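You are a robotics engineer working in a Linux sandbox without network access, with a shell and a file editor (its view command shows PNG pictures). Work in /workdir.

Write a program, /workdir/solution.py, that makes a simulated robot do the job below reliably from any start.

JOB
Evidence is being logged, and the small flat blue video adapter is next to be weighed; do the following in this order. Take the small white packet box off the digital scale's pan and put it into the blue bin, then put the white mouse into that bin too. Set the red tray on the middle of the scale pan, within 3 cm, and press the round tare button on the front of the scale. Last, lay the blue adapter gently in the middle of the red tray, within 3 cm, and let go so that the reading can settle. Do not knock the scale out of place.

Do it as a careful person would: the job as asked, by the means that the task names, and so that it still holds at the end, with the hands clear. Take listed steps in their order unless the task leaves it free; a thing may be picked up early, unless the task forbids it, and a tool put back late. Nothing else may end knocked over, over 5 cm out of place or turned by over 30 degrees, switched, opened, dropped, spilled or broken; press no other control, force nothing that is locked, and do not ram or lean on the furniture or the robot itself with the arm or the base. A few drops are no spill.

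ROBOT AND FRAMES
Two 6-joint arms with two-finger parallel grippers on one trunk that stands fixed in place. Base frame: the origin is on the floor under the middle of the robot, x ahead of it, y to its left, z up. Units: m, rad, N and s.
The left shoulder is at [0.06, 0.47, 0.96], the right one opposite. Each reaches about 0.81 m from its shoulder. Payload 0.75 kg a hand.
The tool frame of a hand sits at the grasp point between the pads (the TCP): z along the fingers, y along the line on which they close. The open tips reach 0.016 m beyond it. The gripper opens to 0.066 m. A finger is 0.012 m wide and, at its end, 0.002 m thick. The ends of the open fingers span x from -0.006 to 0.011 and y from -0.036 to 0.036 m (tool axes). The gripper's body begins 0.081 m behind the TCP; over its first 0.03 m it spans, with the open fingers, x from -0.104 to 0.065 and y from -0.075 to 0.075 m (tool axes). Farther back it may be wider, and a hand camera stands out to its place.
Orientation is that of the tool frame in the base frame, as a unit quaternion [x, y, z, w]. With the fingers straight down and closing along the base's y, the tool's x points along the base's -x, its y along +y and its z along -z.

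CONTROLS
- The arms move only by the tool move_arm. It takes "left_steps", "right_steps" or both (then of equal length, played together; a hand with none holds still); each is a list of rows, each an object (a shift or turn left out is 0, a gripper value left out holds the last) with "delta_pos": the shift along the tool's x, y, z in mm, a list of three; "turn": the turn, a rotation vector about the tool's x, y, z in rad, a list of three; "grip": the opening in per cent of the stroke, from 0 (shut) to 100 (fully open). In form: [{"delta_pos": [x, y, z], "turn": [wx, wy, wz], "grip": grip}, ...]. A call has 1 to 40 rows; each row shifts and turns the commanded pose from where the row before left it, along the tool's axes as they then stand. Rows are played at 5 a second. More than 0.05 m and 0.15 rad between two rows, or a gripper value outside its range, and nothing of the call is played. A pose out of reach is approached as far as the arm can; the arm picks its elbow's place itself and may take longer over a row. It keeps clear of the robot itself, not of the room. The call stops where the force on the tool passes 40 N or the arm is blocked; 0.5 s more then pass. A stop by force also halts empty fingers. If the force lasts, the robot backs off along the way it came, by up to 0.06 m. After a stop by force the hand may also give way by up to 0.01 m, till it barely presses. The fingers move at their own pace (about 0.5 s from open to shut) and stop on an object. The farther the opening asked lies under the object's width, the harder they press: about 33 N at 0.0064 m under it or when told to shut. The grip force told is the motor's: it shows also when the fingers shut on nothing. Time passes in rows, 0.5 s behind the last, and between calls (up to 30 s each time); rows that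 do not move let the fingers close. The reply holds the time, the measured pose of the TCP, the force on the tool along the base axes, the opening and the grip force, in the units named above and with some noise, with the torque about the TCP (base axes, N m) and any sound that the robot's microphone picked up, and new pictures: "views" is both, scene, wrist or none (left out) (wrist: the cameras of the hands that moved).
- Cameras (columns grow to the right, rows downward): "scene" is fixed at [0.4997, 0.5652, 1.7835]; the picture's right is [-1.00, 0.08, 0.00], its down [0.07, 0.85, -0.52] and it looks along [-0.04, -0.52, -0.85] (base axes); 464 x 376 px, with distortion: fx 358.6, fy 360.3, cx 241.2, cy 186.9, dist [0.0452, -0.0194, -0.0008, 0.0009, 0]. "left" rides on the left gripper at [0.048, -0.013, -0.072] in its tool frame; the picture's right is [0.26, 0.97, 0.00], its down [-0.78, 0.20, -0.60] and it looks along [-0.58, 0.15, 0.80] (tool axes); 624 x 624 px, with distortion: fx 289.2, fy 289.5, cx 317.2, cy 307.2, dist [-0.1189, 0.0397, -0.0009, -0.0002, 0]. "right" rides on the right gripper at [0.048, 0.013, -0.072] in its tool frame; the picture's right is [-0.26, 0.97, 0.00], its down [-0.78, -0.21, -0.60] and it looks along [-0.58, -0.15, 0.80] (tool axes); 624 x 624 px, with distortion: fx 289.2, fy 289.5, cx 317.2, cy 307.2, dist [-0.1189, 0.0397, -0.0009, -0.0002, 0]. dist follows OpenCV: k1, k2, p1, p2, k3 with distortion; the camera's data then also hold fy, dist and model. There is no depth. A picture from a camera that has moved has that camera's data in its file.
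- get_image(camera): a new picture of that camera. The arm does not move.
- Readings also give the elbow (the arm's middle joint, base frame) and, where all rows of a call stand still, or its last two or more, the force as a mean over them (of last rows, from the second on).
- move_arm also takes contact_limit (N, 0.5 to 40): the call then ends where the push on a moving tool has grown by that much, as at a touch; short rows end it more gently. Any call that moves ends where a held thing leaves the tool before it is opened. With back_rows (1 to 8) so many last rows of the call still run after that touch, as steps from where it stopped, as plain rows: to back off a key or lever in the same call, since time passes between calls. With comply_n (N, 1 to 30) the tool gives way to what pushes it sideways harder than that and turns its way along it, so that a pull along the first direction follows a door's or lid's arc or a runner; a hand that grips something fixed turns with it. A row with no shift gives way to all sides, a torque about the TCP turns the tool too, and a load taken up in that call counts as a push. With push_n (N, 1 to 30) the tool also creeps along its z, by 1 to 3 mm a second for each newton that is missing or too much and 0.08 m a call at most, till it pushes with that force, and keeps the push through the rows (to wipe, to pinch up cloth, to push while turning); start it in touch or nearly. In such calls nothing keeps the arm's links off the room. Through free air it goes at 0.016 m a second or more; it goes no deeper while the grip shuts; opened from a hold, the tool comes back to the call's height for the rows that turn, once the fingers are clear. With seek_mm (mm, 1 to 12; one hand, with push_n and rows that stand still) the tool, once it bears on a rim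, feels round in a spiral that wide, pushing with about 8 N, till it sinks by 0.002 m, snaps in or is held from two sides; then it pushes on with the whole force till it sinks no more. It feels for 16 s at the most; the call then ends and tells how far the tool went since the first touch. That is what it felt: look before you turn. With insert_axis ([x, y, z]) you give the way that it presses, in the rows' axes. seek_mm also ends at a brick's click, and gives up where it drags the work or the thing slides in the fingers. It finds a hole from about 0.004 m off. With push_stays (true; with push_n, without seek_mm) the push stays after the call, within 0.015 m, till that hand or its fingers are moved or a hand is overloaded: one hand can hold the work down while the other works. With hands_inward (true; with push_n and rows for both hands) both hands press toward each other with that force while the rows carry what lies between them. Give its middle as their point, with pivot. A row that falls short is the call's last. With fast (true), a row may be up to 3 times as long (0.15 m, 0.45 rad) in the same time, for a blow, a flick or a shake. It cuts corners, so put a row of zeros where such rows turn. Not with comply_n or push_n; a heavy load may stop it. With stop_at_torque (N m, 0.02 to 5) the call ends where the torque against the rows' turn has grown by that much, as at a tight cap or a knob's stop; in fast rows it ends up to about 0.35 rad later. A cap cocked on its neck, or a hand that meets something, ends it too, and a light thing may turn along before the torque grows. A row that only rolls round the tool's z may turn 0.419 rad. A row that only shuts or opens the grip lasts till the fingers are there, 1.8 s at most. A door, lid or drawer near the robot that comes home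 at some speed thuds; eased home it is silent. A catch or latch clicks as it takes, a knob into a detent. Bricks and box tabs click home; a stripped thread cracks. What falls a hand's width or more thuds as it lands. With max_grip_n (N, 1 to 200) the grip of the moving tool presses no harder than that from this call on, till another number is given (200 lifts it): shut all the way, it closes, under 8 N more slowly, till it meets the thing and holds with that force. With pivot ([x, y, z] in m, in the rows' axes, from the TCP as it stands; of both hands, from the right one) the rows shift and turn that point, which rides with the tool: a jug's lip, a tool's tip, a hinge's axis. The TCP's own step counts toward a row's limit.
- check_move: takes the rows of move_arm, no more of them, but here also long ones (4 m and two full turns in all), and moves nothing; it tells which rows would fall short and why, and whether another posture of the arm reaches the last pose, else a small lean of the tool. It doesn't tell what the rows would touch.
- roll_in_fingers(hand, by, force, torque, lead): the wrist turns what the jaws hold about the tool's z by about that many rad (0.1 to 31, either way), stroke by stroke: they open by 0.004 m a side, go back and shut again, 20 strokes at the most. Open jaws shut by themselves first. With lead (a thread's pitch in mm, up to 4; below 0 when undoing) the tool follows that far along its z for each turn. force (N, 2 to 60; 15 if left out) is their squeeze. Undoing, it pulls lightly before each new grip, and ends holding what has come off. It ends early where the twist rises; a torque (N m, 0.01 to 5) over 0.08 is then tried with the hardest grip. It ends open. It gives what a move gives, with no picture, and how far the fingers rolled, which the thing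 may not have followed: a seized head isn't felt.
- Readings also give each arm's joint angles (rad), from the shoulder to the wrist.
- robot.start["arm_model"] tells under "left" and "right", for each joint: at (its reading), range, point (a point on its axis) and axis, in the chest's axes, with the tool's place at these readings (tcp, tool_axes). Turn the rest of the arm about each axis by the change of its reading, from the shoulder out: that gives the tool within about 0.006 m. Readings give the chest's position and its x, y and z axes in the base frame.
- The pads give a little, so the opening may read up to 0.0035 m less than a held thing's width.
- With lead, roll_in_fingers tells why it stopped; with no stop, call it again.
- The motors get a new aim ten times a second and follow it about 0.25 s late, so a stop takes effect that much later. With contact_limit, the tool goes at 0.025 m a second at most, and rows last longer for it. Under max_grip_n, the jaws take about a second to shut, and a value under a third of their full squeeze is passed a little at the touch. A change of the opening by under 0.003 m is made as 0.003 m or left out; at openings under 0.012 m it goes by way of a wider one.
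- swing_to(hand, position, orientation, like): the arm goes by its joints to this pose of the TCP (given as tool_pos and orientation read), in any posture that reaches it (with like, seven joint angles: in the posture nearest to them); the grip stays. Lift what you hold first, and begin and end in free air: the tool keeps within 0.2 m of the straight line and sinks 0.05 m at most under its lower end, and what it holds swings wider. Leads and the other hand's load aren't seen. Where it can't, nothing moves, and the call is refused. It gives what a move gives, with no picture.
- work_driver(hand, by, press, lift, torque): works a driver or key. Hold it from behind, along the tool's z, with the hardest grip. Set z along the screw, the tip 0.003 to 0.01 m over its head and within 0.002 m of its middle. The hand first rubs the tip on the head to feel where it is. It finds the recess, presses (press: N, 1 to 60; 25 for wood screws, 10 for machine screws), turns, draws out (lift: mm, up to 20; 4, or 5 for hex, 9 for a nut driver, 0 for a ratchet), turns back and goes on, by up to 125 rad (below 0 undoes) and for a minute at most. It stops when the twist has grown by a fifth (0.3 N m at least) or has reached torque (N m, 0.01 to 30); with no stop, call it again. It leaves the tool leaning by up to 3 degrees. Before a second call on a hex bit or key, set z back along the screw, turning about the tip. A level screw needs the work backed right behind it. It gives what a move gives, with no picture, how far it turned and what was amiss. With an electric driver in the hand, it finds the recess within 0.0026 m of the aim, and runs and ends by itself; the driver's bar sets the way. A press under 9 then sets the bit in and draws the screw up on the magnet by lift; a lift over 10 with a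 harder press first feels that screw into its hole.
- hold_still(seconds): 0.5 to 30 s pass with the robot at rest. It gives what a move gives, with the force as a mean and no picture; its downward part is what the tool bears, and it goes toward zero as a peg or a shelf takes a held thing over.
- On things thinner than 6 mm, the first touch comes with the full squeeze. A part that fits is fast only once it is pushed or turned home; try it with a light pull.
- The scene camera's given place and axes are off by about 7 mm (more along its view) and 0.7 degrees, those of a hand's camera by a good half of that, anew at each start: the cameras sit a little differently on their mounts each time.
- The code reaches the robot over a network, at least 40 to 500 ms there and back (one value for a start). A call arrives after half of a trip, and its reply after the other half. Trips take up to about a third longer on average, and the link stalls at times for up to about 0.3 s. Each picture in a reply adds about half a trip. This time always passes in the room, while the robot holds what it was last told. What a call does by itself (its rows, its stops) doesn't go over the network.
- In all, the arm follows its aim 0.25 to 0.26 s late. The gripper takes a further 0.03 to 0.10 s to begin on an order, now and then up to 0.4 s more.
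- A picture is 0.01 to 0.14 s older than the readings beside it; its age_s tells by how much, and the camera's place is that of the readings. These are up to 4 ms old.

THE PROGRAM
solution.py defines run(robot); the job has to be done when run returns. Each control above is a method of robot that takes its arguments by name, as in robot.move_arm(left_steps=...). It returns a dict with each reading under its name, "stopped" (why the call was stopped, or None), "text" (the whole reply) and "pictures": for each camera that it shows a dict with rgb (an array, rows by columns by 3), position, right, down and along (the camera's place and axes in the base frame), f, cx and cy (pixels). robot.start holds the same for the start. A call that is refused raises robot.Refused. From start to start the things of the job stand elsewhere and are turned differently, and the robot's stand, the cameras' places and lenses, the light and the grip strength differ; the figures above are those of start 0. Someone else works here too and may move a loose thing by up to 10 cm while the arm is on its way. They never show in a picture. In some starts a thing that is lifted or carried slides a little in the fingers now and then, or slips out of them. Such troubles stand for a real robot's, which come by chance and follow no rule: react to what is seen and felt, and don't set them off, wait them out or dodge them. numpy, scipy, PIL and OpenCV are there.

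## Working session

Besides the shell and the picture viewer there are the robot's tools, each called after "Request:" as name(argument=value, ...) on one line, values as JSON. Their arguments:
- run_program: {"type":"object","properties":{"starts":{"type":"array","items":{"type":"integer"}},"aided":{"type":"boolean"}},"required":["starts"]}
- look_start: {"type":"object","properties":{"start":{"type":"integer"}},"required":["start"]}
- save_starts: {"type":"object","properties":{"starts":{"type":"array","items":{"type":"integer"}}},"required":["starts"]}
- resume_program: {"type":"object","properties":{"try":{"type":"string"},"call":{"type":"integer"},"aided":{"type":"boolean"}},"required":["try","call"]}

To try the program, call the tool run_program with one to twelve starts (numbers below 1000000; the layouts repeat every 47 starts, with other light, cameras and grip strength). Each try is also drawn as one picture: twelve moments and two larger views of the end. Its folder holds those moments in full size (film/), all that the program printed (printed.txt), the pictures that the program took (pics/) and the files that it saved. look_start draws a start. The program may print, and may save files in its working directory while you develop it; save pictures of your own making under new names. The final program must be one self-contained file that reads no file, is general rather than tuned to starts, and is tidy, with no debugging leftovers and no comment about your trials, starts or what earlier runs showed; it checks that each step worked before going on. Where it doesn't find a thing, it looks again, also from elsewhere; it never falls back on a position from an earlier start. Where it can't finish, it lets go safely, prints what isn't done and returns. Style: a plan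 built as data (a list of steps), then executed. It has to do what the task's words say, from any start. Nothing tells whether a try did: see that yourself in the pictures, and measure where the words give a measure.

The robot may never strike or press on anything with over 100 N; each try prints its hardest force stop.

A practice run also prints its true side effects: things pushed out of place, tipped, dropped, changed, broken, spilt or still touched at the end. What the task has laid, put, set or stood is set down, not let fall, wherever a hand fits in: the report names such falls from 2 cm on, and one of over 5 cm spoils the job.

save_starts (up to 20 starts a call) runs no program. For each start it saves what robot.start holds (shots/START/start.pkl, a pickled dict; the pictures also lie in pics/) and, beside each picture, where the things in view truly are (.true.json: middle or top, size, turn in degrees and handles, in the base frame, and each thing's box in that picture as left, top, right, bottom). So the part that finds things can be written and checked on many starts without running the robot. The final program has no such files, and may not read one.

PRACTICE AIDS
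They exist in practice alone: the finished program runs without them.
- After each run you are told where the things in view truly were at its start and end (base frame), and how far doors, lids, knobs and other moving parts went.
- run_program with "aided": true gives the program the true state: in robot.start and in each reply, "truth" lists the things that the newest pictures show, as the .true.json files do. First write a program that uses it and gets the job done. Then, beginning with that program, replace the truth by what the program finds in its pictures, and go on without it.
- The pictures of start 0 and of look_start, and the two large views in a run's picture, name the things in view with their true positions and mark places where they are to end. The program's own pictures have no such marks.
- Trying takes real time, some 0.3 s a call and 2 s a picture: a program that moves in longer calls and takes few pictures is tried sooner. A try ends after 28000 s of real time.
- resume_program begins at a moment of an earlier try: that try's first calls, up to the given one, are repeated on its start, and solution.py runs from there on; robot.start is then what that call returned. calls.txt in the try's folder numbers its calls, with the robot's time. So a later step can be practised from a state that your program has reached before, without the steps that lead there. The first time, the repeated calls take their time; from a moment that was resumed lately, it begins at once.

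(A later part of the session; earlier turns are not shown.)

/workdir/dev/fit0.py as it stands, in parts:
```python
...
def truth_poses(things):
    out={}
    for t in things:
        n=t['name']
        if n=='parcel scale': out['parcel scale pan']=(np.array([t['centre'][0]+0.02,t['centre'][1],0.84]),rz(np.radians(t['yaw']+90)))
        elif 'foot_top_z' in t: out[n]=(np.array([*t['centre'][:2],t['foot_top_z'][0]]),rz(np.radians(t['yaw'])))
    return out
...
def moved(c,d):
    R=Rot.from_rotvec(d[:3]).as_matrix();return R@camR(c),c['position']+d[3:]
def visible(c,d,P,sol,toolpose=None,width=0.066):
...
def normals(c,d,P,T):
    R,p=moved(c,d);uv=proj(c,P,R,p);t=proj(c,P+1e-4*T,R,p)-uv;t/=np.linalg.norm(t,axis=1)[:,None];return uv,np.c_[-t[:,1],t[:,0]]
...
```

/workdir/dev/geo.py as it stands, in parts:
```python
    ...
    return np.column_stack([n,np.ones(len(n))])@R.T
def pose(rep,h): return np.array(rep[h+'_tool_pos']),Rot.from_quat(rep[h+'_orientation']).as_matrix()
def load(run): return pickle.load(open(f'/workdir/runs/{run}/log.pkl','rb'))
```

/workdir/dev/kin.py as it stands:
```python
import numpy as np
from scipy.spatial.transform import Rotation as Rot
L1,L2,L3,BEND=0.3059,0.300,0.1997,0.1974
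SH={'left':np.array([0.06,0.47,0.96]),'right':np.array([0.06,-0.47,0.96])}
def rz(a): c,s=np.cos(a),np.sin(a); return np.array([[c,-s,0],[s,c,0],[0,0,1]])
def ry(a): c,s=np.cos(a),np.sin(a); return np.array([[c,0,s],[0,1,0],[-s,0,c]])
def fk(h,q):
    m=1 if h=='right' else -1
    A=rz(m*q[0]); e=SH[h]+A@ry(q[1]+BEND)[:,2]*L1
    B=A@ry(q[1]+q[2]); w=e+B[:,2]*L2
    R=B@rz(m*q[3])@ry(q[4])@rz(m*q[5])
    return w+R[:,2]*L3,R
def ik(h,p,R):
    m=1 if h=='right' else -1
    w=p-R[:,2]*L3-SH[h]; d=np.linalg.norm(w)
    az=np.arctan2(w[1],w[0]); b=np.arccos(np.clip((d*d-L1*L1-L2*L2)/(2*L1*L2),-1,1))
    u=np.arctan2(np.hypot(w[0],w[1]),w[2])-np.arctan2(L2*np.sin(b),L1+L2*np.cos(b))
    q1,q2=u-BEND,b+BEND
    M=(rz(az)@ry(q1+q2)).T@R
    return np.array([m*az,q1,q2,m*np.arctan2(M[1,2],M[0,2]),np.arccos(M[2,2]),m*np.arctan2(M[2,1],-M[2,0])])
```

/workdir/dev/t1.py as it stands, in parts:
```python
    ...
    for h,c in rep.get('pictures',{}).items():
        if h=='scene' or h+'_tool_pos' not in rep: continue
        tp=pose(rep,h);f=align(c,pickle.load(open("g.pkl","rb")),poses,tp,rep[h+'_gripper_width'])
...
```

Request:
run_program(starts=[5,8,13], aided=true)

```text
start 5: the program ran to its end; ended at 106 s after 64 calls; force stops 0; side effects: none; picture: runs/005_start5/film.png
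truly, at the start (base frame, m): screen wipes box middle [0.51, 0.04, 1.0], turned 180.0 degrees; parts bin middle [0.635, -0.197, 0.885], turned -96.0 degrees; mouse middle [0.39, -0.252, 0.857], turned 22.0 degrees; reject tray middle [0.427, -0.417, 0.852], turned 180.0 degrees; parcel scale tare button middle [0.346, 0.05, 0.904], slid to -0.0 (shut 0.0, open 0.002); video adapter middle [0.389, 0.431, 0.848], turned -156.0 degrees; note pad middle [0.45, 0.7, 0.87], turned -160.0 degrees; parcel scale middle [0.49, 0.11, 1.05], turned -90.0 degrees; second near repair desk laptop lid middle [0.57, 0.67, 0.864], turned to -0.0 degrees (shut 0.0, open 130.0); laptop middle [0.57, 0.67, 0.849], turned -176.0 degrees; laptop power adapter middle [0.63, 0.66, 0.887], turned -172.0 degrees
truly, at the end (base frame, m): screen wipes box middle [0.51, 0.04, 1.0], turned 180.0 degrees; parts bin middle [0.635, -0.197, 0.885], turned -96.0 degrees; mouse middle [0.39, -0.252, 0.857], turned 22.0 degrees; reject tray middle [0.427, -0.417, 0.852], turned 180.0 degrees; parcel scale pan top [0.51, 0.11, 0.945], turned -90.0 degrees; video adapter middle [0.389, 0.431, 0.848], turned -156.0 degrees; parcel scale middle [0.49, 0.11, 1.05], turned -90.0 degrees
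truly, parts that move: parcel scale tare button slides from 0 (shut) to 2 (open) mm: -0 at the start, -0 to -0 on the way, -0 at the end; second near repair desk laptop lid turns from 0 (shut) to 130 (open) degrees: -0 at the start, -0 to -0 on the way, -0 at the end
our         t=79.1 l cmd [0.358  0.3491 1.1463] err mm [ 3.3 -4.1 -6.4] deg [0.7 0.8 0.2] F [12.7, -4.3, 6.9] w 0.066 0.0 None
tour         t=81.5 l cmd [0.2865 0.1072 1.1242] err mm [-0.1  3.2 -6.5] deg [ 0.9  0.2 -0.1] F [-4.7, 13.9, -9.6] w 0.066 0.0 None
down         t=82.6 l cmd [0.2865 0.1072 1.0942] err mm [ 0.3 -0.2 -3.4] deg [ 1.  -0.1  0.1] F [3.0, -4.4, 6.0] w 0.066 0.0 None
side         t=83.6 l cmd [0.2865 0.1272 1.0942] err mm [  0.7  -4.4 -14.2] deg [2.4 0.4 0.1] F [6.7, -15.4, 5.7] w 0.066 0.1 None
again        t=84.6 l cmd [0.2865 0.1072 1.1242] err mm [-0.3  1.7 -6.5] deg [ 0.9 -0.2  0.4] F [-6.3, 12.9, -9.9] w 0.066 0.1 None
tour         t=87.2 l cmd [0.4158 0.3244 1.1496] err mm [  0.3  -3.  -11.2] deg [1.2 1.1 0.1] F [4.6, -3.1, -2.5] w 0.066 0.1 None
tour         t=88.8 l cmd [0.3734 0.2201 1.1139] err mm [-0.8  1.9 -3.7] deg [ 0.7 -0.3  0.4] F [-13.0, 9.6, -10.9] w 0.066 0.0 None
tour         t=90.3 l cmd [0.3459 0.3283 1.1248] err mm [ 3.  -4.7 -9.1] deg [ 1.   0.9 -0.3] F [12.4, -7.4, 6.8] w 0.066 0.0 None
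tour         t=92.2 l cmd [0.4147 0.1826 1.1248] err mm [-3.1  4.6 -5.7] deg [ 1.3  0.8 -0. ] F [-9.2, 10.4, -7.0] w 0.066 0.1 None
down         t=93.2 l cmd [0.4147 0.1826 1.0948] err mm [-0.3  1.2 -0.7] deg [ 0.8  0.1 -0.1] F [2.8, -1.1, 7.4] w 0.066 0.1 None
side         t=94.1 l cmd [0.4147 0.2026 1.0948] err mm [  2.3  -3.  -15. ] deg [ 1.9  1.2 -0.1] F [12.0, -12.3, 6.5] w 0.066 0.0 None
again        t=95.2 l cmd [0.4147 0.1826 1.1248] err mm [-0.9  3.1 -4.6] deg [ 0.8  0.1 -0.1] F [-10.2, 10.2, -8.9] w 0.066 0.0 None
tour         t=96.6 l cmd [0.2982 0.1791 1.1216] err mm [  3.1  -4.4 -12.2] deg [1.6 0.5 0.1] F [6.1, -14.7, 4.5] w 0.066 0.2 None
tour         t=99.3 l cmd [0.3638 0.2936 1.1361] err mm [-2.9  0.6 -2.8] deg [ 0.8 -0.2  0.3] F [-11.1, 0.3, -8.1] w 0.066 0.1 None
tour         t=101.0 l cmd [0.3002 0.4055 1.1479] err mm [ 1.1 -2.  -8.6] deg [ 0.4  1.  -0.2] F [2.2, -2.2, -7.8] w 0.066 0.0 None
tour         t=103.0 l cmd [0.3272 0.2214 1.1108] err mm [-1.5  3.2 -2.8] deg [ 0.7 -0.  -0. ] F [-8.6, 11.2, -10.0] w 0.066 0.2 None
down         t=104.1 l cmd [0.3272 0.2214 1.0808] err mm [ 0.4  0.5 -0.8] deg [ 1.  -0.1 -0.1] F [4.2, -4.7, 5.8] w 0.066 0.1 None
side         t=105.0 l cmd [0.3272 0.2414 1.0808] err mm [ 0.3 -3.7 -9.3] deg [1.9 0.8 0. ] F [10.3, -13.6, 7.4] w 0.066 0.1 None
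again        t=106.1 l cmd [0.3272 0.2214 1.1108] err mm [-1.   3.4 -3.5] deg [ 0.8 -0.2 -0.1] F [-9.5, 10.5, -9.9] w 0.066 0.1 None

start 8: the program ran to its end; ended at 113 s after 64 calls; force stops 0; side effects: none; picture: runs/005_start8/film.png
truly, at the start (base frame, m): screen wipes box middle [0.51, 0.04, 1.0], turned 180.0 degrees; parts bin middle [0.588, -0.228, 0.885], turned -2.0 degrees; mouse middle [0.35, -0.144, 0.857], turned -15.0 degrees; reject tray middle [0.396, -0.293, 0.852], turned 180.0 degrees; parcel scale pan top [0.51, 0.11, 0.945], turned -90.0 degrees; parcel scale tare button middle [0.346, 0.05, 0.904], slid to -0.0 (shut 0.0, open 0.002); video adapter middle [0.409, 0.41, 0.848], turned -148.0 degrees; parcel scale middle [0.49, 0.11, 1.05], turned -90.0 degrees
truly, at the end (base frame, m): screen wipes box middle [0.51, 0.04, 1.0], turned 180.0 degrees; parts bin middle [0.588, -0.228, 0.885], turned -2.0 degrees; mouse middle [0.35, -0.144, 0.857], turned -15.0 degrees; reject tray middle [0.396, -0.293, 0.852], turned 180.0 degrees; parcel scale pan top [0.51, 0.11, 0.945], turned -90.0 degrees; parcel scale tare button middle [0.346, 0.05, 0.904], slid to -0.0 (shut 0.0, open 0.002); video adapter middle [0.409, 0.41, 0.848], turned -148.0 degrees; parcel scale middle [0.49, 0.11, 1.05], turned -90.0 degrees
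truly, parts that move: parcel scale tare button slides from 0 (shut) to 2 (open) mm: -0 at the start, -0 to -0 on the way, -0 at the end; second near repair desk laptop lid turns from 0 (shut) to 130 (open) degrees: -0 at the start, -0 to -0 on the way, -0 at the end
cmd [0.358  0.3491 1.1463] err mm [ 4.9  0.6 -4.9] deg [-1.1  0.7  0.2] F [13.7, -4.2, 7.7] w 0.0659 0.1 None
tour         t=86.9 l cmd [0.2865 0.1072 1.1242] err mm [-3.1  5.7  0.6] deg [-0.5  0.1 -0.1] F [-6.8, 13.0, -10.1] w 0.0659 0.0 None
down         t=88.0 l cmd [0.2865 0.1072 1.0942] err mm [-2.   1.4  6.6] deg [-0.6  0.   0. ] F [1.9, -3.2, 6.5] w 0.0659 0.0 None
side         t=88.9 l cmd [0.2865 0.1272 1.0942] err mm [-1.8 -2.5 -4.3] deg [0.9 0.5 0.1] F [6.0, -15.3, 7.1] w 0.0659 0.1 None
again        t=90.1 l cmd [0.2865 0.1072 1.1242] err mm [-2.6  6.4  3.9] deg [-0.4  0.   0.2] F [-5.5, 14.1, -10.2] w 0.0659 0.1 None
tour         t=92.6 l cmd [0.4158 0.3244 1.1496] err mm [-4.   2.8 -5.5] deg [-0.6  0.7  0.1] F [-5.6, 0.5, -7.4] w 0.0659 0.0 None
tour         t=94.5 l cmd [0.3734 0.2201 1.1139] err mm [0.4 4.4 2.9] deg [-0.6 -0.1  0.1] F [-13.6, 9.9, -11.8] w 0.0659 0.2 None
tour         t=96.1 l cmd [0.3459 0.3283 1.1248] err mm [ 4.9 -5.3 -5. ] deg [-0.9  0.7  0.1] F [13.6, -7.1, 7.0] w 0.0659 0.0 None
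tour         t=98.0 l cmd [0.4147 0.1826 1.1248] err mm [-4.7  3.7  2.1] deg [-0.3  0.7 -0.1] F [-10.8, 10.0, -8.0] w 0.0659 0.0 None
down         t=99.2 l cmd [0.4147 0.1826 1.0948] err mm [-1.   0.6  5.7] deg [-0.8  0.1 -0.1] F [5.0, -3.9, 6.5] w 0.0659 0.0 None
side         t=100.1 l cmd [0.4147 0.2026 1.0948] err mm [ 1.4 -2.1 -7.1] deg [0.2 1.1 0. ] F [12.8, -11.9, 6.3] w 0.0659 0.1 None
again        t=101.2 l cmd [0.4147 0.1826 1.1248] err mm [-2.9  5.4  2.1] deg [-0.7  0.1  0. ] F [-9.8, 10.3, -9.1] w 0.0659 0.1 None
tour         t=102.8 l cmd [0.2982 0.1791 1.1216] err mm [ 0.4 -4.  -2.5] deg [-0.   0.1 -0.1] F [5.9, -14.4, 5.4] w 0.0659 0.1 None
tour         t=105.5 l cmd [0.3638 0.2936 1.1361] err mm [-4.   2.6 -0.8] deg [-0.6 -0.   0.5] F [-10.1, 1.2, -9.2] w 0.0659 0.0 None
tour         t=107.3 l cmd [0.3002 0.4055 1.1479] err mm [ 0.1 -0.4 -4.8] deg [-1.2  1.  -0. ] F [1.7, -1.2, -8.2] w 0.0659 0.1 None
tour         t=109.4 l cmd [0.3272 0.2214 1.1108] err mm [-4.1  2.7  2.3] deg [-0.8  0.1 -0.1] F [-8.2, 10.9, -11.3] w 0.0659 0.0 None
down         t=110.5 l cmd [0.3272 0.2214 1.0808] err mm [-1.4 -0.4  3.7] deg [-0.6 -0.1 -0.1] F [3.1, -5.0, 7.2] w 0.0659 0.1 None
side         t=111.5 l cmd [0.3272 0.2414 1.0808] err mm [ 1.7 -3.1 -4.9] deg [ 0.2  0.7 -0. ] F [11.3, -12.8, 6.9] w 0.0659 0.1 None
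again        t=112.6 l cmd [0.3272 0.2214 1.1108] err mm [-2.7  2.6  2. ] deg [-0.9 -0.  -0.1] F [-10.0, 11.1, -10.8] w 0.0659 0.1 None

start 13: the program ran to its end; ended at 135 s after 64 calls; force stops 0; side effects: none; picture: runs/005_start13/film.png
truly, at the start (base frame, m): screen wipes box middle [0.51, 0.04, 1.0], turned 180.0 degrees; parts bin middle [0.602, -0.198, 0.885], turned 0.0 degrees; mouse middle [0.402, -0.151, 0.857], turned 149.0 degrees; reject tray middle [0.41, -0.368, 0.852], turned 180.0 degrees; parcel scale pan top [0.51, 0.11, 0.945], turned -90.0 degrees; parcel scale tare button middle [0.346, 0.05, 0.904], slid to -0.0 (shut 0.0, open 0.002); video adapter middle [0.552, 0.366, 0.848], turned -108.0 degrees; parcel scale middle [0.49, 0.11, 1.05], turned -90.0 degrees
truly, at the end (base frame, m): screen wipes box middle [0.51, 0.04, 1.0], turned 180.0 degrees; parts bin middle [0.602, -0.198, 0.885], turned 0.0 degrees; mouse middle [0.402, -0.151, 0.857], turned 149.0 degrees; reject tray middle [0.41, -0.368, 0.852], turned 180.0 degrees; parcel scale pan top [0.51, 0.11, 0.945], turned -90.0 degrees; parcel scale tare button middle [0.346, 0.05, 0.904], slid to -0.0 (shut 0.0, open 0.002); video adapter middle [0.552, 0.366, 0.848], turned -108.0 degrees; parcel scale middle [0.49, 0.11, 1.05], turned -90.0 degrees; mouse middle [0.52, -0.6, 0.857], turned -95.0 degrees
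truly, parts that move: parcel scale tare button slides from 0 (shut) to 2 (open) mm: -0 at the start, -0 to -0 on the way, -0 at the end; second near repair desk laptop lid turns from 0 (shut) to 130 (open) degrees: -0 at the start, -0 to -0 on the way, -0 at the end
 l cmd [0.358  0.3491 1.1463] err mm [ 4.7 -2.4 -5.2] deg [-0.9  0.7  0.4] F [12.1, -4.2, 7.7] w 0.0659 0.1 None
tour         t=103.2 l cmd [0.2865 0.1072 1.1242] err mm [-1.   5.3  3.3] deg [-0.5  0.  -0. ] F [-5.2, 13.3, -9.9] w 0.0659 0.1 None
down         t=104.7 l cmd [0.2865 0.1072 1.0942] err mm [-0.3  2.2  2.9] deg [-0.2 -0.1  0.3] F [3.5, -6.2, 6.3] w 0.0659 0.1 None
side         t=106.0 l cmd [0.2865 0.1272 1.0942] err mm [-0.2 -2.2 -5.2] deg [0.6 0.2 0.4] F [5.7, -14.6, 7.7] w 0.0659 0.0 None
again        t=107.4 l cmd [0.2865 0.1072 1.1242] err mm [0.3 4.8 0.7] deg [-0.5 -0.2  0.7] F [-5.9, 12.2, -10.8] w 0.0659 0.1 None
tour         t=110.3 l cmd [0.4158 0.3244 1.1496] err mm [ 0.7  3.2 -5.7] deg [-0.4  0.9  0.2] F [-6.2, 0.5, -9.7] w 0.0659 0.1 None
tour         t=112.4 l cmd [0.3734 0.2201 1.1139] err mm [-1.   4.2  2.8] deg [-0.7 -0.2  0.1] F [-12.0, 9.8, -10.9] w 0.0659 0.0 None
tour         t=114.4 l cmd [0.3459 0.3283 1.1248] err mm [ 2.7 -0.8 -2.9] deg [-0.8  0.6 -0. ] F [10.5, -5.7, 4.8] w 0.0659 0.0 None
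tour         t=116.6 l cmd [0.4147 0.1826 1.1248] err mm [-4.3  6.5 -0.7] deg [-0.2  0.8  0.1] F [-9.4, 10.1, -7.8] w 0.0659 0.0 None
down         t=118.2 l cmd [0.4147 0.1826 1.0948] err mm [-0.7  3.5  5.2] deg [-0.9  0.1  0.1] F [3.6, -1.9, 8.4] w 0.0659 0.0 None
side         t=119.4 l cmd [0.4147 0.2026 1.0948] err mm [ 1.2 -1.1 -6.7] deg [0.4 1.1 0.2] F [12.0, -11.4, 6.9] w 0.0659 0.0 None
again        t=120.9 l cmd [0.4147 0.1826 1.1248] err mm [-2.   4.7  1.5] deg [-0.5  0.1  0.2] F [-9.7, 9.8, -9.7] w 0.0659 0.0 None
tour         t=122.7 l cmd [0.2982 0.1791 1.1216] err mm [ 1.7 -0.  -3.6] deg [-0.3  0.2  0.1] F [6.8, -12.7, 6.1] w 0.0659 0.1 None
tour         t=125.8 l cmd [0.3638 0.2936 1.1361] err mm [-4.  4. -2.] deg [-0.4 -0.1  0.2] F [-9.8, 0.4, -8.6] w 0.0659 0.1 None
tour         t=128.0 l cmd [0.3002 0.4055 1.1479] err mm [ 0.6  3.1 -6.9] deg [-1.3  1.1  0.1] F [1.3, -1.3, -8.6] w 0.0659 0.1 None
tour         t=130.5 l cmd [0.3272 0.2214 1.1108] err mm [-1.9  4.7 -0.2] deg [-0.9 -0.3 -0. ] F [-8.8, 11.4, -10.8] w 0.0659 0.0 None
down         t=131.9 l cmd [0.3272 0.2214 1.0808] err mm [0.7 2.4 3.5] deg [-0.5 -0.1 -0. ] F [2.9, -4.5, 7.2] w 0.0659 0.0 None
side         t=133.2 l cmd [0.3272 0.2414 1.0808] err mm [ 0.6 -2.4 -5.9] deg [ 0.2  0.7 -0. ] F [9.0, -11.5, 7.2] w 0.0659 0.0 None
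again        t=134.7 l cmd [0.3272 0.2214 1.1108] err mm [-0.4  4.7  0.5] deg [-0.8 -0.2 -0.1] F [-9.4, 11.3, -10.6] w 0.0659 0.0 None
```

```bash
cd /workdir/dev; mkdir -p src; cat > src/a_geometry.py <<'E'
import itertools
from dataclasses import dataclass

import cv2
import numpy as np
from scipy.spatial import ConvexHull
from scipy.spatial.transform import Rotation

UP = np.array([0.0, 0.0, 1.0])


# ---------------------------------------------------------------- geometry

def turn(vector):
    """Rotation matrices for rotation vectors of any leading shape."""
    vector = np.asarray(vector, float)
    return Rotation.from_rotvec(vector.reshape(-1, 3)).as_matrix().reshape(vector.shape[:-1] + (3, 3))


def about(axis, angle):
    return turn(np.asarray(angle, float)[..., None] * np.eye(3)[axis])


def rotvec(matrix):
    return Rotation.from_matrix(matrix).as_rotvec()


def frame(position=(0, 0, 0), rotation=np.eye(3)):
    """Homogeneous poses; positions and rotations broadcast against each other."""
    position = np.asarray(position, float)
    pose = np.zeros(np.broadcast_shapes(position.shape[:-1], rotation.shape[:-2]) + (4, 4))
    pose[..., :3, :3], pose[..., :3, 3], pose[..., 3, 3] = rotation, position, 1
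    return pose


def inv(pose):
    return np.linalg.inv(pose)


def apply(pose, points):
    return np.asarray(points, float) @ np.swapaxes(pose[..., :3, :3], -1, -2) + pose[..., None, :3, 3]


def nudge(pose, twist):
    """The pose shifted by twist[:3] and turned about its own origin by twist[3:], in base axes."""
    twist = np.asarray(twist, float)
    return frame(pose[..., :3, 3] + twist[..., :3], turn(twist[..., 3:]) @ pose[..., :3, :3])


def gap(pose, goal):
    """The twist that nudges a pose onto the goal."""
    return np.r_[goal[:3, 3] - pose[:3, 3], rotvec(goal[:3, :3] @ pose[:3, :3].T)]


def unit(vectors):
    return vectors / (np.linalg.norm(vectors, axis=-1, keepdims=True) + 1e-12)


def block(x, y, z):
    return np.array(list(itertools.product(x, y, z)), float)


def ring(radius, count):
    angle = (np.arange(count) + 0.5) * 2 * np.pi / count
    return radius * np.c_[np.cos(angle), np.sin(angle), np.zeros(count)]


class Shape:
    """A body of convex parts, with points along its edges to be matched in pictures."""

    def __init__(self, parts, colour=None, step=0.005):
        self.colour = colour
        self.corners = np.vstack(parts)
        self.low, self.high = self.corners.min(0), self.corners.max(0)
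        self.middle = (self.low + self.high) / 2
        self.planes, points, tangents, creases = [], [], [], []
        for part in parts:
            hull = ConvexHull(part)
            self.planes.append(np.unique(hull.equations.round(7), axis=0))
            for face, neighbours in enumerate(hull.neighbors):
                for corner, other in enumerate(neighbours):
                    flatness = hull.equations[face, :3] @ hull.equations[other, :3]
                    if other < face or flatness > 0.9999:
                        continue
                    start, end = part[np.delete(hull.simplices[face], corner)]
                    count = max(1, round(np.linalg.norm(end - start) / step))
                    points += list(start + np.outer((np.arange(count) + 0.5) / count, end - start))
                    tangents += [unit(end - start)] * count
                    creases += [flatness < 0.6] * count
        self.points, self.tangents, self.creases = np.array(points), np.array(tangents), np.array(creases)

    def hit(self, pose, eye, targets, shrink=0.0, reach=1.0):
        """Which sight lines from the eye to the targets pass through the body."""
        local = inv(pose)
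        origin = apply(local, [eye])[0]
        lines = apply(local, targets) - origin
        hits = np.zeros(len(lines), bool)
        for planes in self.planes:
            slope = lines @ planes[:, :3].T + 1e-12
            crossing = -(planes[:, :3] @ origin + planes[:, 3] + shrink) / slope
            hits |= np.where(slope < 0, crossing, 0).max(1) < np.where(slope > 0, crossing, reach).min(1)
        return hits

    def distance(self, pose, points):
        """Distance of points from the body; it is too low beside corners, and negative inside."""
        flat = apply(inv(pose), points.reshape(-1, 3)).T.astype(np.float32)
        apart = [(planes[:, :3] @ flat + planes[:, 3:]).max(0) for planes in map(np.float32, self.planes)]
        return np.min(apart, axis=0).reshape(points.shape[:-1])

    def edges(self, pose, eye):
        """Edge points seen from the eye, the direction across each edge, and which lie on the outline.

        On the outline the direction across points away from the body.
        """
        points = apply(pose, self.points)
        across = unit(np.cross(points - eye, self.tangents @ pose[:3, :3].T))
        left, right = (self.hit(pose, eye, points + side * 2e-5 * across, reach=9.0) for side in (-1, 1))
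        outline = left != right
        across[right & outline] *= -1
        keep = (outline | self.creases) & ~self.hit(pose, eye, points, shrink=0.0003)
        return points[keep], across[keep], outline[keep]
E
cat > src/b_things.py <<'E'


# ---------------------------------------------------------------- the things of the job

DESK_TOP = 0.84
PAN_TOP = 0.105
PAN_HALF = np.array([0.113, 0.159])
BIN_HALF, BIN_HEIGHT, BIN_FLOOR = np.array([0.085, 0.105]), 0.09, 0.007
TRAY_HALF, TRAY_HEIGHT, TRAY_FLOOR, TRAY_WALL = np.array([0.08, 0.04]), 0.025, 0.006, 0.004
BUTTON = frame([-0.164, -0.06, 0.066], about(1, -np.arcsin(0.51)))
DISPLAY = frame([0.13, 0.0, 0.372])


def open_box(half, height, floor, wall, front_height):
    (a, b), c = half, half - wall
    return [block((-a, -c[0]), (-b, b), (0, height)), block((c[0], a), (-b, b), (0, height)),
            block((-c[0], c[0]), (c[1], b), (0, height)), block((-c[0], c[0]), (-b, -c[1]), (0, front_height)),
            block((-c[0], c[0]), (-c[1], c[1]), (0, floor))]


def scale_parts():
    profile = [(-0.201, 0.011), (-0.201, 0.04), (-0.118, 0.088), (0.13, 0.088), (0.13, 0.011)]
    return [np.array([(x, y, z) for x, z in profile for y in (-0.1475, 0.1475)]),
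            block((-PAN_HALF[0], PAN_HALF[0]), (-PAN_HALF[1], PAN_HALF[1]), (PAN_TOP - 0.006, PAN_TOP - 0.001)),
            np.vstack([ring(0.0125, 12) + (0.144, 0, z) for z in (0.05, 0.322)]),
            block((0.13, 0.158), (-0.0895, 0.0895), (0.3215, 0.422)),
            apply(BUTTON, np.vstack([ring(0.01, 12) + z * UP for z in (-0.003, 0.001)]))]


def mouse_parts():
    sections = [(-0.054, 0.012, 0.012), (-0.04, 0.024, 0.026), (-0.015, 0.031, 0.035), (0.015, 0.03, 0.031),
                (0.04, 0.022, 0.02), (0.054, 0.008, 0.01)]
    profile = [(0.9, 0.0), (1.0, 0.3), (0.85, 0.7), (0.45, 0.95)]
    return [np.array([(side * width * u, y, height * v) for y, width, height in sections
                      for u, v in profile for side in (-1, 1)])]


SHAPES = {
    "scale": Shape(scale_parts(), step=0.008),
    "bin": Shape(open_box(BIN_HALF, BIN_HEIGHT, BIN_FLOOR, 0.003, 0.048), "blue", 0.007),
    "tray": Shape(open_box(TRAY_HALF, TRAY_HEIGHT, TRAY_FLOOR, TRAY_WALL, TRAY_HEIGHT), "red"),
    "box": Shape([block((-0.0375, 0.0375), (-0.025, 0.025), (0, 0.11))]),
    "mouse": Shape(mouse_parts(), "white", 0.004),
    "adapter": Shape([block((-0.0197, 0.0197), (-0.02, 0.02), (0, 0.016))], "blue", 0.003),
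}

FINGER = Shape([np.array([(x * half, y, z) for half, inner, outer, z in
                          ((0.006, 0.0, 0.002, 0.016), (0.031, 0.003, 0.028, -0.06))
                          for x in (-1, 1) for y in (inner, outer)])], "dark", 0.002)


def fingers(tool, opening):
    return [(FINGER, tool @ frame([0, side * opening / 2, 0], about(2, np.pi * (side < 0)))) for side in (-1, 1)]
E
cat > src/c_pictures.py <<'E'


# ---------------------------------------------------------------- pictures

class Picture:
    """A picture with its lens, and the colour channels in which the things stand out."""

    def __init__(self, data):
        self.rgb = data["rgb"]
        self.size = np.array(self.rgb.shape[1::-1])
        self.focal = np.array([data["f"], data.get("fy", data["f"])])
        self.centre = np.array([data["cx"], data["cy"]])
        self.lens = np.array(data.get("dist", np.zeros(5)))
        axes = Rotation.from_matrix(np.column_stack([data["right"], data["down"], data["along"]]))
        self.pose = frame(data["position"], axes.as_matrix())
        image = cv2.GaussianBlur(self.rgb.astype(np.float32), (0, 0), 0.9)
        red, green, blue = cv2.split(image)
        total = red + green + blue + 30
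        self.channels = {
            None: np.sqrt(image / 255),
            "red": np.clip(np.minimum(red + blue - 2 * green, red - blue) / total / 0.3, 0, 1.3),
            "blue": np.clip(np.minimum(blue - red, 1.6 * (blue - green)) / total / 0.25, 0, 1.3),
            "white": 1.5 * np.log(blue + 20),
            "dark": -np.log(image.max(2) + 20),
        }

    def project(self, pose, points):
        """Pixels of points for a camera at this pose; points out of view come to lie far outside."""
        local = apply(inv(pose), points)
        depth = np.maximum(local[..., 2], 1e-6)
        x, y = np.clip(local[..., 0] / depth, -3, 3), np.clip(local[..., 1] / depth, -3, 3)
        k1, k2, p1, p2 = self.lens[:4]
        square = x * x + y * y
        radial = 1 + np.minimum(square, 3) * (k1 + k2 * np.minimum(square, 3))
        bent = np.stack([x * radial + 2 * p1 * x * y + p2 * (square + 2 * x * x),
                         y * radial + 2 * p2 * x * y + p1 * (square + 2 * y * y)], -1)
        return bent * self.focal + self.centre

    def inside(self, pixels, margin=4):
        return ((pixels > margin) & (pixels < self.size - 1 - margin)).all(-1)

    def sample(self, image, pixels):
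        pixels = np.atleast_3d(pixels).astype(np.float32)
        return cv2.remap(image, pixels, None, cv2.INTER_LINEAR, borderMode=cv2.BORDER_REPLICATE)

    def edge_maps(self, colour, blur):
        """For 16 directions, how near each pixel lies to an edge that faces that way."""
        shrink = min(1.0, 1.5 / blur)
        image = cv2.resize(self.channels[colour], None, fx=shrink, fy=shrink, interpolation=cv2.INTER_AREA)
        dx, dy = (np.atleast_3d(cv2.Sobel(image, -1, *order)) / 8 for order in ((1, 0), (0, 1)))
        maps = []
        for cos, sin in ring(1, 16)[:, :2]:
            across, along = dx * cos + dy * sin, np.linalg.norm(dy * cos - dx * sin, axis=2)
            fall = -across[..., 0] if colour else np.linalg.norm(across, axis=2)
            fall = np.maximum(fall - 1.5 * along, 0).astype(np.float32)
            strength = cv2.dilate(fall / (fall + (0.05 if colour else 0.012)), np.ones((3, 3)))
            maps.append(np.pad(cv2.GaussianBlur(strength, (0, 0), 1.0), 1))
        return np.array(maps), shrink

    def match(self, edge_maps, pixels, normals):
        """How well edges with these normals are borne out at these pixels."""
        maps, shrink = edge_maps
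        direction = (np.arctan2(normals[..., 1], normals[..., 0]) * 8 / np.pi % 16).astype(int) % 16
        index = np.clip((pixels + 0.5) * shrink + 1, 0, np.array(maps.shape[:0:-1]) - 1).astype(int)
        return maps[direction, index[..., 1], index[..., 0]]


class Edges:
    """The edges of one body that a camera should see, and the edges that the picture has near them."""

    def __init__(self, picture, camera, shape, pose, others, fine=True):
        self.picture, self.shape = picture, shape
        eye = camera[:3, 3]
        points, across, outline = shape.edges(pose, eye)
        self.outline_count = max(1, outline.sum())
        keep = picture.inside(picture.project(camera, points)) & (outline | fine | (shape.colour is None))
        for other, place in others:
            keep &= ~other.hit(place, eye, points, shrink=-0.003 if other is FINGER else 0.0005)
        self.local = apply(inv(pose), points[keep])
        self.outline = outline[keep]
        self.pixels = picture.project(camera, points[keep])
        sight = unit(points[keep] - eye)
        along = picture.project(camera, points[keep] + 1e-4 * np.cross(sight, across[keep])) - self.pixels
        outward = picture.project(camera, points[keep] + 1e-4 * across[keep]) - self.pixels
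        self.normals = unit(along[:, ::-1] * (1, -1))
        self.normals *= np.sign((self.normals * outward).sum(1))[:, None]

    def search(self, radius):
        self.offsets = np.arange(-radius, radius + 0.1, 0.5)
        steps = np.arange(-radius - 1, radius + 1.1, 0.5)
        lines = self.pixels[:, None] + steps[:, None] * self.normals[:, None]
        profile = self.picture.sample(self.picture.channels[None], lines)
        change = np.linalg.norm(profile[:, 2:] - profile[:, :-2], axis=2) / 0.02
        if self.shape.colour:
            profile = self.picture.sample(self.picture.channels[self.shape.colour], lines)
            change = np.where(self.outline[:, None], (profile[:, :-2] - profile[:, 2:]) / 0.06, 0.7 * change)
        middle = np.maximum(change[:, 1:-1], 0)
        peak = (middle >= change[:, 2:]) & (middle > change[:, :-2])
        self.strength = peak * middle ** 2 / (middle ** 2 + 1)

    def pull(self, camera, pose, width):
        """For each point: its place, its slope in pixels a metre, its way to an edge, and a weight."""
        points = apply(pose, self.local)
        now, *moved = (((self.picture.project(camera, points + step) - self.pixels) * self.normals).sum(1)
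                       for step in np.vstack([np.zeros(3), 1e-5 * np.eye(3)]))
        apart = self.offsets - now[:, None]
        weights = self.strength * np.exp(-0.5 * (apart / width) ** 2)
        total = weights.sum(1)
        self.found = total > 0.2
        way = (weights * apart).sum(1) / (total + 1e-9)
        return points, (np.array(moved) - now).T / 1e-5, way, total / (total + 0.15)
E
cat > build.sh <<'E'
#!/bin/bash
cd /workdir/dev; cat src/*.py > sol.py
E
chmod +x build.sh; ./build.sh
cat > ana.py <<'E'
from sol import *
import pickle,json
np.set_printoptions(precision=3,suppress=True,linewidth=200)
NAMES={'parcel scale':'scale','parts bin':'bin','reject tray':'tray','screen wipes box':'box','mouse':'mouse','video adapter':'adapter'}
def truth(things,out=None):
    out={} if out is None else out
    for t in things:
        n=NAMES.get(t['name'])
        if n is None: continue
        if n=='mouse' and abs(t['centre'][0]-0.52)<0.06 and t['yaw']==-95 and t['centre'][1]<-0.35: continue
        T=frame([*t['centre'][:2],t['foot_top_z'][0]],about(2,np.radians(t['yaw'])))
        if n=='scale': T=T@frame([0,0.02,0],about(2,np.pi/2))
        if n=='adapter': T=T@frame([0,0.006,0])
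        out[n]=T
    return out
def read(rep,h): return frame(rep[h+'_tool_pos'],Rotation.from_quat(rep[h+'_orientation']).as_matrix())
def campose(pic,cam,bodies,blockers,span=7,use=None,top=3):
    """camera pose from bodies at known poses; blockers ride with the camera"""
    use=use or list(bodies)
    def views(c,fine):
        M=c@inv(cam)
        E={n:Edges(pic,c,SHAPES[n],bodies[n],[(SHAPES[m],bodies[m]) for m in bodies if m!=n]+[(s,M@p) for s,p in blockers],fine) for n in use}
        return {n:e for n,e in E.items() if len(e.local)>3}
    E=views(cam,False)
    if not E: return None
    a=np.radians(np.linspace(-span,span,21));C=np.array(list(itertools.product(a,a,a[::2])));sc=0;maps={}
    for n,e in E.items():
        col=e.shape.colour
        if col not in maps: maps[col]=pic.edge_maps(col,4)
        P=apply(bodies[n],e.local[::3]);J=np.stack([(pic.project(cam@frame(rotation=turn(1e-4*k)),P)-e.pixels[::3])/1e-4 for k in np.eye(3)])
        sc=sc+pic.match(maps[col],e.pixels[::3]+np.tensordot(C,J,1),e.normals[::3]).sum(1)*(1.5 if col else 1)
    best=None;starts=[]
    for k in np.argsort(-sc):
        if all(np.linalg.norm(C[k]-s)>0.035 for s in starts): starts.append(C[k])
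        if len(starts)==top: break
    prior=np.array([0.012]*3+[np.radians(span/2)]*3)**-2.
    for s in starts:
        c=cam@frame(rotation=turn(s))
        for r,widths,fine in((16,(7,6,5,4,3),False),(8,(3,2.5,2,1.5,1.2),False),(4,(1.2,1,.8,.8,.8,.8),True)):
            E=views(c,fine)
            for e in E.values(): e.search(r)
            for wd in widths:
                H=np.diag(prior);b=prior*gap(c,cam)
                for n,e in E.items():
                    P,g,way,w=e.pull(c,bodies[n],wd);A=-np.c_[g,np.cross(P-c[:3,3],g)];w=w/(9*wd**2)
                    H=H+A.T@(A*w[:,None]);b=b+A.T@(w*way)
                c=nudge(c,1.5*np.linalg.solve(H,b))
        if not E: continue
        tot=sum(e.found[e.outline].sum() for e in E.values());cnt=sum(e.outline.sum() for e in E.values())
        if best is None or tot>best[0]: best=(tot,cnt,c,E,np.linalg.inv(H))
    return best
def draw(pic,E,z=1):
    im=cv2.resize(pic.rgb[...,::-1],None,fx=z,fy=z,interpolation=cv2.INTER_CUBIC)
    for e in E:
        for u,f in zip(e.pixels,getattr(e,'found',np.ones(len(e.pixels)))): cv2.circle(im,tuple(np.round((u+.5)*z-.5).astype(int)),1,(0,255,0) if f else (255,0,255),-1)
    return im
E
cat > t3.py <<'E'
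from ana import *
import sys
out={}
for run in sys.argv[1:]:
    L=pickle.load(open(f'../runs/{run}/log.pkl','rb'));T={}
    for l in L: truth(l[1].get('truth',[]),T)
    for i,(tag,rep,cmd) in enumerate(L):
        for h,c in rep.get('pictures',{}).items():
            if h=='scene' or h+'_tool_pos' not in rep or tag=='finger': continue
            pic=Picture(c);tool=read(rep,h)
            r=campose(pic,pic.pose,T,fingers(tool,rep[h+'_gripper_width']),use=[n for n in T if n!='mouse'])
            if r is None: continue
            tot,cnt,cam,E,cov=r
            out[run,i,h]=dict(tag=tag,tool=tool,nom=pic.pose,cam=cam,cov=cov,score=tot/cnt,q=np.delete(rep[h+'_joint angles'],2),F=rep[h+'_ft_force'],Tq=rep[h+'_torque'])
pickle.dump(out,open('cams_%s.pkl'%sys.argv[1],'wb'))
E
export OMP_NUM_THREADS=1; time (python3 t3.py 005_start5 004_start0 & python3 t3.py 005_start8 005_start13; wait); python3 - <<'E'
import sys; sys.path.insert(0,'/workdir/dev')
from ana import *
D=pickle.load(open('/workdir/dev/cams_005_start8.pkl','rb'))
for k,d in D.items():
    if k[0]!='005_start8':continue
    g=gap(d['tool'],d['cam']@inv(d['nom'])@d['tool'])
    print(k[1],k[2][0],'%-6s'%d['tag'],'%.2f'%d['score'],np.round(g[:3]*1000).astype(int),np.round(np.degrees(g[3:]),1),'sd %.1f'%np.degrees(np.sqrt(np.diag(d['cov'])[3:])).max(),np.round(d['q'],1))
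E
```

```text
0 r start  0.85 [ 0 -4  0] [-0.7  0.6  3.2] sd 0.2 [ 1.   0.2  1.1 -0.   1.9  1. ]
0 l start  0.80 [11 11 -6] [ 3.6  0.  -2.4] sd 0.2 [1.  0.3 0.9 0.  1.9 1. ]
2 r tour   0.86 [ 0 -6  0] [-0.9  1.2  3.2] sd 0.1 [ 0.9  0.3  1.2 -0.1  1.5  0.4]
3 r tour   0.95 [-1 -6 -1] [0.  1.  3.5] sd 0.2 [0.4 0.1 1.5 0.  1.3 0.3]
4 r tour   0.86 [-2 -5 -1] [-1.2  0.6  3.1] sd 0.2 [ 0.9  0.2  1.3 -0.3  1.6  0.8]
5 r tour   0.78 [-2  0 -5] [-2.7 -0.   2.3] sd 0.2 [ 0.7 -0.6  2.1 -0.3  1.   0.5]
6 r down   0.77 [-3 -1 -5] [-2.6 -0.2  2.2] sd 0.2 [ 0.7 -0.6  2.2 -0.3  0.9  0.5]
7 r side   0.82 [-2 -3 -8] [-2.3 -0.6  2.2] sd 0.1 [ 0.8 -0.5  2.2 -0.4  0.9  0.6]
8 r again  0.79 [-3 -1 -5] [-2.5 -0.2  2.3] sd 0.2 [ 0.7 -0.6  2.1 -0.3  1.   0.5]
9 r tour   0.92 [ 1 -4 -2] [-2.2  1.4  2.1] sd 0.2 [ 0.7  0.2  1.4 -0.5  1.1  0.7]
10 r tour   0.91 [-3  0  1] [-0.7 -0.4  3.5] sd 0.1 [-0.  -0.2  1.9  0.7  1.3 -1.3]
11 r tour   0.84 [5 2 3] [-3.1  1.7  1.7] sd 0.2 [ 1.1 -0.3  1.9 -0.5  1.3  1.4]
12 r tour   0.79 [-2 -2 -1] [-1.   0.5  3.3] sd 0.1 [ 0.3 -0.2  1.7  0.3  1.2 -0.5]
13 r down   0.69 [-2 -3 -2] [-0.8  0.5  3.4] sd 0.1 [ 0.3 -0.2  1.8  0.3  1.1 -0.5]
14 r side   0.71 [-2 -3 -1] [-0.8  0.5  3.3] sd 0.1 [ 0.3 -0.2  1.8  0.2  1.1 -0.5]
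15 r again  0.78 [-2 -2 -2] [-0.9  0.6  3.3] sd 0.1 [ 0.3 -0.2  1.7  0.3  1.2 -0.5]
16 r tour   0.84 [ 1 -8 -3] [-1.7  0.5  2.7] sd 0.1 [ 1.1 -0.1  1.7 -0.4  1.3  0.7]
17 r tour   0.91 [-4  0  1] [-0.5  0.3  3.3] sd 0.1 [ 0.1 -0.4  1.9  0.4  1.5 -1. ]
18 r tour   0.89 [-5 -1  3] [-0.3  0.9  3.2] sd 0.1 [ 0.1 -0.3  1.8  0.3  1.6 -0.9]
19 r tour   0.93 [ 0 -7 -2] [-0.8  1.1  3.1] sd 0.1 [ 0.8 -0.1  1.5 -0.1  1.5 -0. ]
20 r down   0.92 [ 0 -5 -2] [-0.9  1.1  3.1] sd 0.1 [ 0.8 -0.1  1.6 -0.1  1.4 -0. ]
21 r side   0.89 [ 0 -6 -2] [-0.9  1.1  3.1] sd 0.1 [ 0.9 -0.   1.6 -0.1  1.4  0. ]
22 r again  0.93 [ 0 -6 -2] [-0.8  1.2  3.1] sd 0.1 [ 0.8 -0.   1.5 -0.1  1.5 -0. ]
23 r tour   0.86 [ 0 -3 -1] [-1.8  0.9  2.6] sd 0.2 [ 0.5 -0.1  1.7 -0.1  0.9  0.3]
24 r tour   0.84 [-5  1  3] [-0.9  0.8  2.9] sd 0.3 [ 0.2  0.1  1.3  0.   1.6 -0.4]
25 r tour   0.81 [-6  5  1] [-2.5  0.5  2.6] sd 0.4 [ 0.4  0.   1.6 -0.1  1.4  0.1]
26 r tour   0.87 [ 0 -6 -3] [-0.8  0.7  3.2] sd 0.1 [ 0.8 -0.2  1.8 -0.   1.3  0.3]
27 r down   0.90 [-1 -6 -3] [-0.7  0.6  3.2] sd 0.1 [ 0.8 -0.2  1.9 -0.   1.2  0.3]
28 r side   0.79 [-1 -6 -3] [-0.8  0.5  3.1] sd 0.1 [ 0.9 -0.2  1.8 -0.   1.2  0.4]
29 r again  0.86 [-1 -5 -4] [-0.8  0.4  3.1] sd 0.1 [ 0.8 -0.2  1.8 -0.   1.3  0.3]
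30 r mouse  0.88 [-2 -4  0] [-0.7  0.4  3.4] sd 0.2 [ 0.9  0.2  1.4 -0.   1.5  0.9]
31 r mouse  0.87 [ 1 -4  0] [-2.2  0.4  2.1] sd 0.1 [ 1.2  0.1  2.  -0.6  0.9  1.6]
32 r mouse  0.85 [5 0 2] [-2.8  0.4  0.7] sd 0.2 [ 1.3  0.2  2.1 -1.   0.9  2. ]
33 r mouse  0.81 [ 2 -3 -4] [-1.9 -0.7  2.1] sd 0.1 [ 0.9 -0.1  2.5 -0.6  0.1  0.7]
34 r mouse  0.77 [ 0 -5 -2] [-1.7  0.1  2.6] sd 0.1 [ 0.9 -0.1  2.5 -0.5  0.1  0.5]
35 r mouse  0.88 [-1 -4 -2] [-0.7  0.5  3.3] sd 0.1 [ 0.9  0.3  1.7 -0.   1.1  0.8]
36 r mouse  0.95 [2 0 0] [-1.8  0.5  2.8] sd 0.4 [0.9 0.3 1.5 0.  1.3 2.2]
44 l tour   0.74 [ 6  4 -7] [ 3.2  1.7 -3. ] sd 0.1 [ 0.5  0.1  1.1  0.   1.9 -0.6]
45 l tour   0.93 [10  4 -8] [ 4.5  0.2 -3.7] sd 0.1 [ 0.7  0.1  1.3  0.1  1.1 -0.1]
46 l tour   0.78 [ 7  1 -9] [ 2.9  2.  -3.8] sd 0.1 [ 0.3 -0.2  1.5  0.2  1.7 -0.8]
47 l tour   0.80 [15 11 -7] [ 4.3 -0.9 -2.3] sd 0.1 [ 1.1 -0.   1.4 -0.2  1.4  0.8]
48 l down   0.79 [16 11 -6] [ 4.4 -1.  -2.5] sd 0.1 [ 1.1 -0.   1.5 -0.2  1.3  0.8]
49 l side   0.74 [16 10 -7] [ 4.4 -0.8 -2.6] sd 0.1 [ 1.1 -0.   1.6 -0.2  1.3  0.8]
50 l again  0.79 [15 11 -7] [ 4.3 -0.9 -2.2] sd 0.1 [ 1.1 -0.   1.4 -0.2  1.4  0.8]
51 l tour   0.81 [ 7 -1 -9] [ 4.1  1.4 -3.6] sd 0.1 [ 0.2 -0.3  1.7  0.3  1.2 -0.5]
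52 l tour   0.72 [ 9  6 -7] [ 3.5  1.1 -3.6] sd 0.1 [ 0.6  0.1  1.3  0.1  1.7 -0.1]
53 l tour   0.85 [ 5  5 -9] [ 3.   1.5 -3.1] sd 0.2 [ 0.5 -0.1  1.5  0.   1.7 -0.1]
54 l tour   0.90 [12 11 -6] [ 4.5  0.8 -2.6] sd 0.1 [ 0.7 -0.   1.5 -0.1  1.2  0.6]
55 l down   0.74 [10  7 -7] [ 5.1 -0.1 -2.7] sd 0.1 [ 0.7 -0.   1.6 -0.1  1.1  0.6]
56 l side   0.76 [ 9  9 -8] [ 4.6  0.2 -2.4] sd 0.1 [ 0.7 -0.   1.6 -0.1  1.1  0.5]
57 l again  0.86 [12 11 -6] [ 4.5  0.6 -2.6] sd 0.1 [ 0.7 -0.   1.5 -0.1  1.2  0.6]
58 l tour   0.72 [17 12  0] [ 4.9 -0.8 -1. ] sd 0.1 [ 1.2 -0.1  1.7 -0.6  1.4  1.3]
59 l tour   0.84 [  6  -1 -11] [ 3.3  0.5 -4.6] sd 0.1 [ 0.2 -0.4  1.8  0.6  1.2 -0.9]
60 l tour   0.78 [ 6  3 -7] [ 2.5  2.6 -3.6] sd 0.1 [ 0.2 -0.4  1.7  0.1  1.7 -0.9]
61 l tour   0.76 [10 11 -6] [ 3.9  0.7 -3. ] sd 0.2 [ 0.8  0.   1.4 -0.2  1.7  0.2]
62 l down   0.72 [10 10 -5] [ 4.1  0.6 -3.1] sd 0.2 [ 0.8  0.   1.5 -0.2  1.6  0.2]
63 l side   0.67 [ 9  9 -7] [ 3.8  0.9 -2.7] sd 0.2 [ 0.8 -0.   1.5 -0.2  1.6  0.2]
64 l again  0.73 [10 10 -6] [ 3.4  0.9 -2.4] sd 0.2 [ 0.8  0.   1.4 -0.2  1.7  0.2]
real	0m54.667s
user	1m21.469s
sys	0m1.296s
```

```bash
cd /workdir/dev; cat > t4.py <<'E'
from ana import *
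from kin import L1,L2,L3,BEND,SH,rz,ry
D={**pickle.load(open('cams_005_start8.pkl','rb')),**pickle.load(open('cams_005_start5.pkl','rb'))}
def chain(h,q):
    m=1 if h=='right' else -1
    A=rz(m*q[0]); e=SH[h]+A@ry(q[1]+BEND)[:,2]*L1
    B=A@ry(q[1]+q[2]); w=e+B[:,2]*L2
    C=B@rz(m*q[3]); R=C@ry(q[4])@rz(m*q[5])
    return np.array([SH[h],SH[h],e,w,w,w]),np.array([UP,A[:,1],A[:,1],B[:,2],C[:,1],R[:,2]]),w+R[:,2]*L3,R
def feats(h,d,mode):
    pts,ax,tcp,R=chain(h,d['q']);c=d['nom'][:3,3]
    J=np.vstack([np.cross(ax,c-pts).T,ax.T])
    masses=[(0.8,(pts[1]+pts[2])/2+0.3*(pts[2]-pts[1]),1),(0.32,pts[2]+0.35*(pts[3]-pts[2]),2),(0.41,pts[2]+0.8*(pts[3]-pts[2]),3),(0.12,pts[3]+0.05*R[:,2],4),(0.65,tcp-0.11*R[:,2]-0.012*R[:,0],5)]
    tau=np.array([sum(ax[j]@np.cross(p-pts[j],-9.81*m*UP) for m,p,k in masses if k>=j) for j in range(6)])
    mount=np.block([[R,np.zeros((3,3))],[np.zeros((3,3)),R]])
    F=[J,mount];s=[0.03]*6+[0.003]*3+[0.006]*3
    if 'sag' in mode: F.append(J[:,1:]*tau[1:]);s+=[0.003,0.005,0.02,0.02,0.02]
    if 'play' in mode: F.append(J[:,3:]*np.tanh(tau[3:]/0.05));s+=[0.01]*3
    if 'base' in mode: F.append(np.block([[np.eye(3),np.cross(np.eye(3),c-SH[h]).T],[np.zeros((3,3)),np.eye(3)]]));s+=[0.004]*3+[0.01]*3
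    if 'gain' in mode: F.append(J*(d['q']-[0.6,0,1.5,0,1.3,0]));s+=[0.01]*6
    if 'tcp' in mode: F.append(np.block([[R,np.cross(R.T,c-tcp).T],[np.zeros((3,3)),R]]));s+=[0.004]*3+[0.04]*3
    return np.hstack(F),np.array(s)
for mode in ([],['sag'],['sag','play'],['sag','base'],['sag','gain'],['sag','tcp'],['sag','tcp','base','gain','play']):
  print(mode);allr=[]
  for run in sorted({k[0] for k in D}):
    for h in('right','left'):
        K=[k for k in D if k[0]==run and k[2]==h and D[k]['score']>0.65]
        W={k:1. for k in K}
        for it in range(5):
            s=feats(h,D[K[0]],mode)[1];H=np.diag(s**-2.);b=0
            for k in K:
                d=D[k];F=feats(h,d,mode)[0];I=np.linalg.inv(4*d['cov']+np.diag([0.001]*3+[0.003]*3)**2)*W[k]
                H=H+F.T@I@F;b=b+F.T@I@gap(d['nom'],d['cam'])
            w=np.linalg.solve(H,b)
            r=np.array([gap(D[k]['nom'],D[k]['cam'])-feats(h,D[k],mode)[0]@w for k in K])
            for k,x in zip(K,r): W[k]=1/(1+(np.linalg.norm(x[3:])/0.015)**2)
        allr.append(r)
        if mode in(['sag'],): print(' ',run,h,len(K),np.round(np.degrees(w[:6]),1),np.round(w[6:9]*1000,1),np.round(w[12:]*1000,1))
  r=np.vstack(allr);print('   median mm %.1f deg %.2f  90%%: %.1f %.2f'%(np.median(np.linalg.norm(r[:,:3],axis=1))*1000,np.degrees(np.median(np.linalg.norm(r[:,3:],axis=1))),np.percentile(np.linalg.norm(r[:,:3],axis=1),90)*1000,np.degrees(np.percentile(np.linalg.norm(r[:,3:],axis=1),90))))
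E
python3 t4.py
```

```text
[]
   median mm 2.7 deg 0.39  90%: 6.5 1.02
['sag']
  004_start0 right 11 [ 0.8  1.6 -0.7 -3.5  0.2 -1. ] [ 1.9 -0.4  3.1] [-1.9 -1.2  9.8  0.6  0. ]
  004_start0 left 7 [-0.2 -0.4  0.9  0.4 -1.2 -0.7] [0.7 1.3 6. ] [ 1.  -0.9  5.9 18.8  0. ]
  005_start13 right 36 [-0.5  1.3  0.3  0.5  1.9  0.1] [-3.8 -0.2  3.6] [ -2.   -3.5 -15.4  -2.3   0.5]
  005_start13 left 22 [-0.6 -1.1  1.5  0.4 -2.1 -0.6] [ 2.9 -1.6  5.2] [ 1.4 -4.   7.2 -4.1 -7.7]
  005_start5 right 34 [-0.1 -1.   0.9  0.7 -1.6  3.8] [ 5.6 -2.3 -2.2] [ 1.  -1.1  4.9  4.6 -0.5]
  005_start5 left 22 [-1.4  0.   0.6  3.   0.  -0.6] [-7.3  3.2  9.1] [ 0.2 -3.1  7.3  0.9 -1.3]
  005_start8 right 36 [-0.3  0.3 -0.2  0.1  1.2 -3.3] [ 0.5 -1.5  0.6] [-0.9  0.5 -3.4 -6.3  2.1]
  005_start8 left 22 [-0.1  1.4 -0.9  1.9  2.9  3.4] [-7.9  5.4  7.6] [ -2.4  -0.1 -10.7  12.1   2.1]
   median mm 2.6 deg 0.40  90%: 6.0 1.02
['sag', 'play']
   median mm 2.6 deg 0.39  90%: 6.0 1.03
['sag', 'base']
   median mm 2.4 deg 0.37  90%: 6.1 0.94
['sag', 'gain']
   median mm 2.6 deg 0.40  90%: 5.9 0.99
['sag', 'tcp']
   median mm 2.7 deg 0.40  90%: 6.1 1.00
['sag', 'tcp', 'base', 'gain', 'play']
   median mm 2.3 deg 0.34  90%: 5.6 1.00
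```

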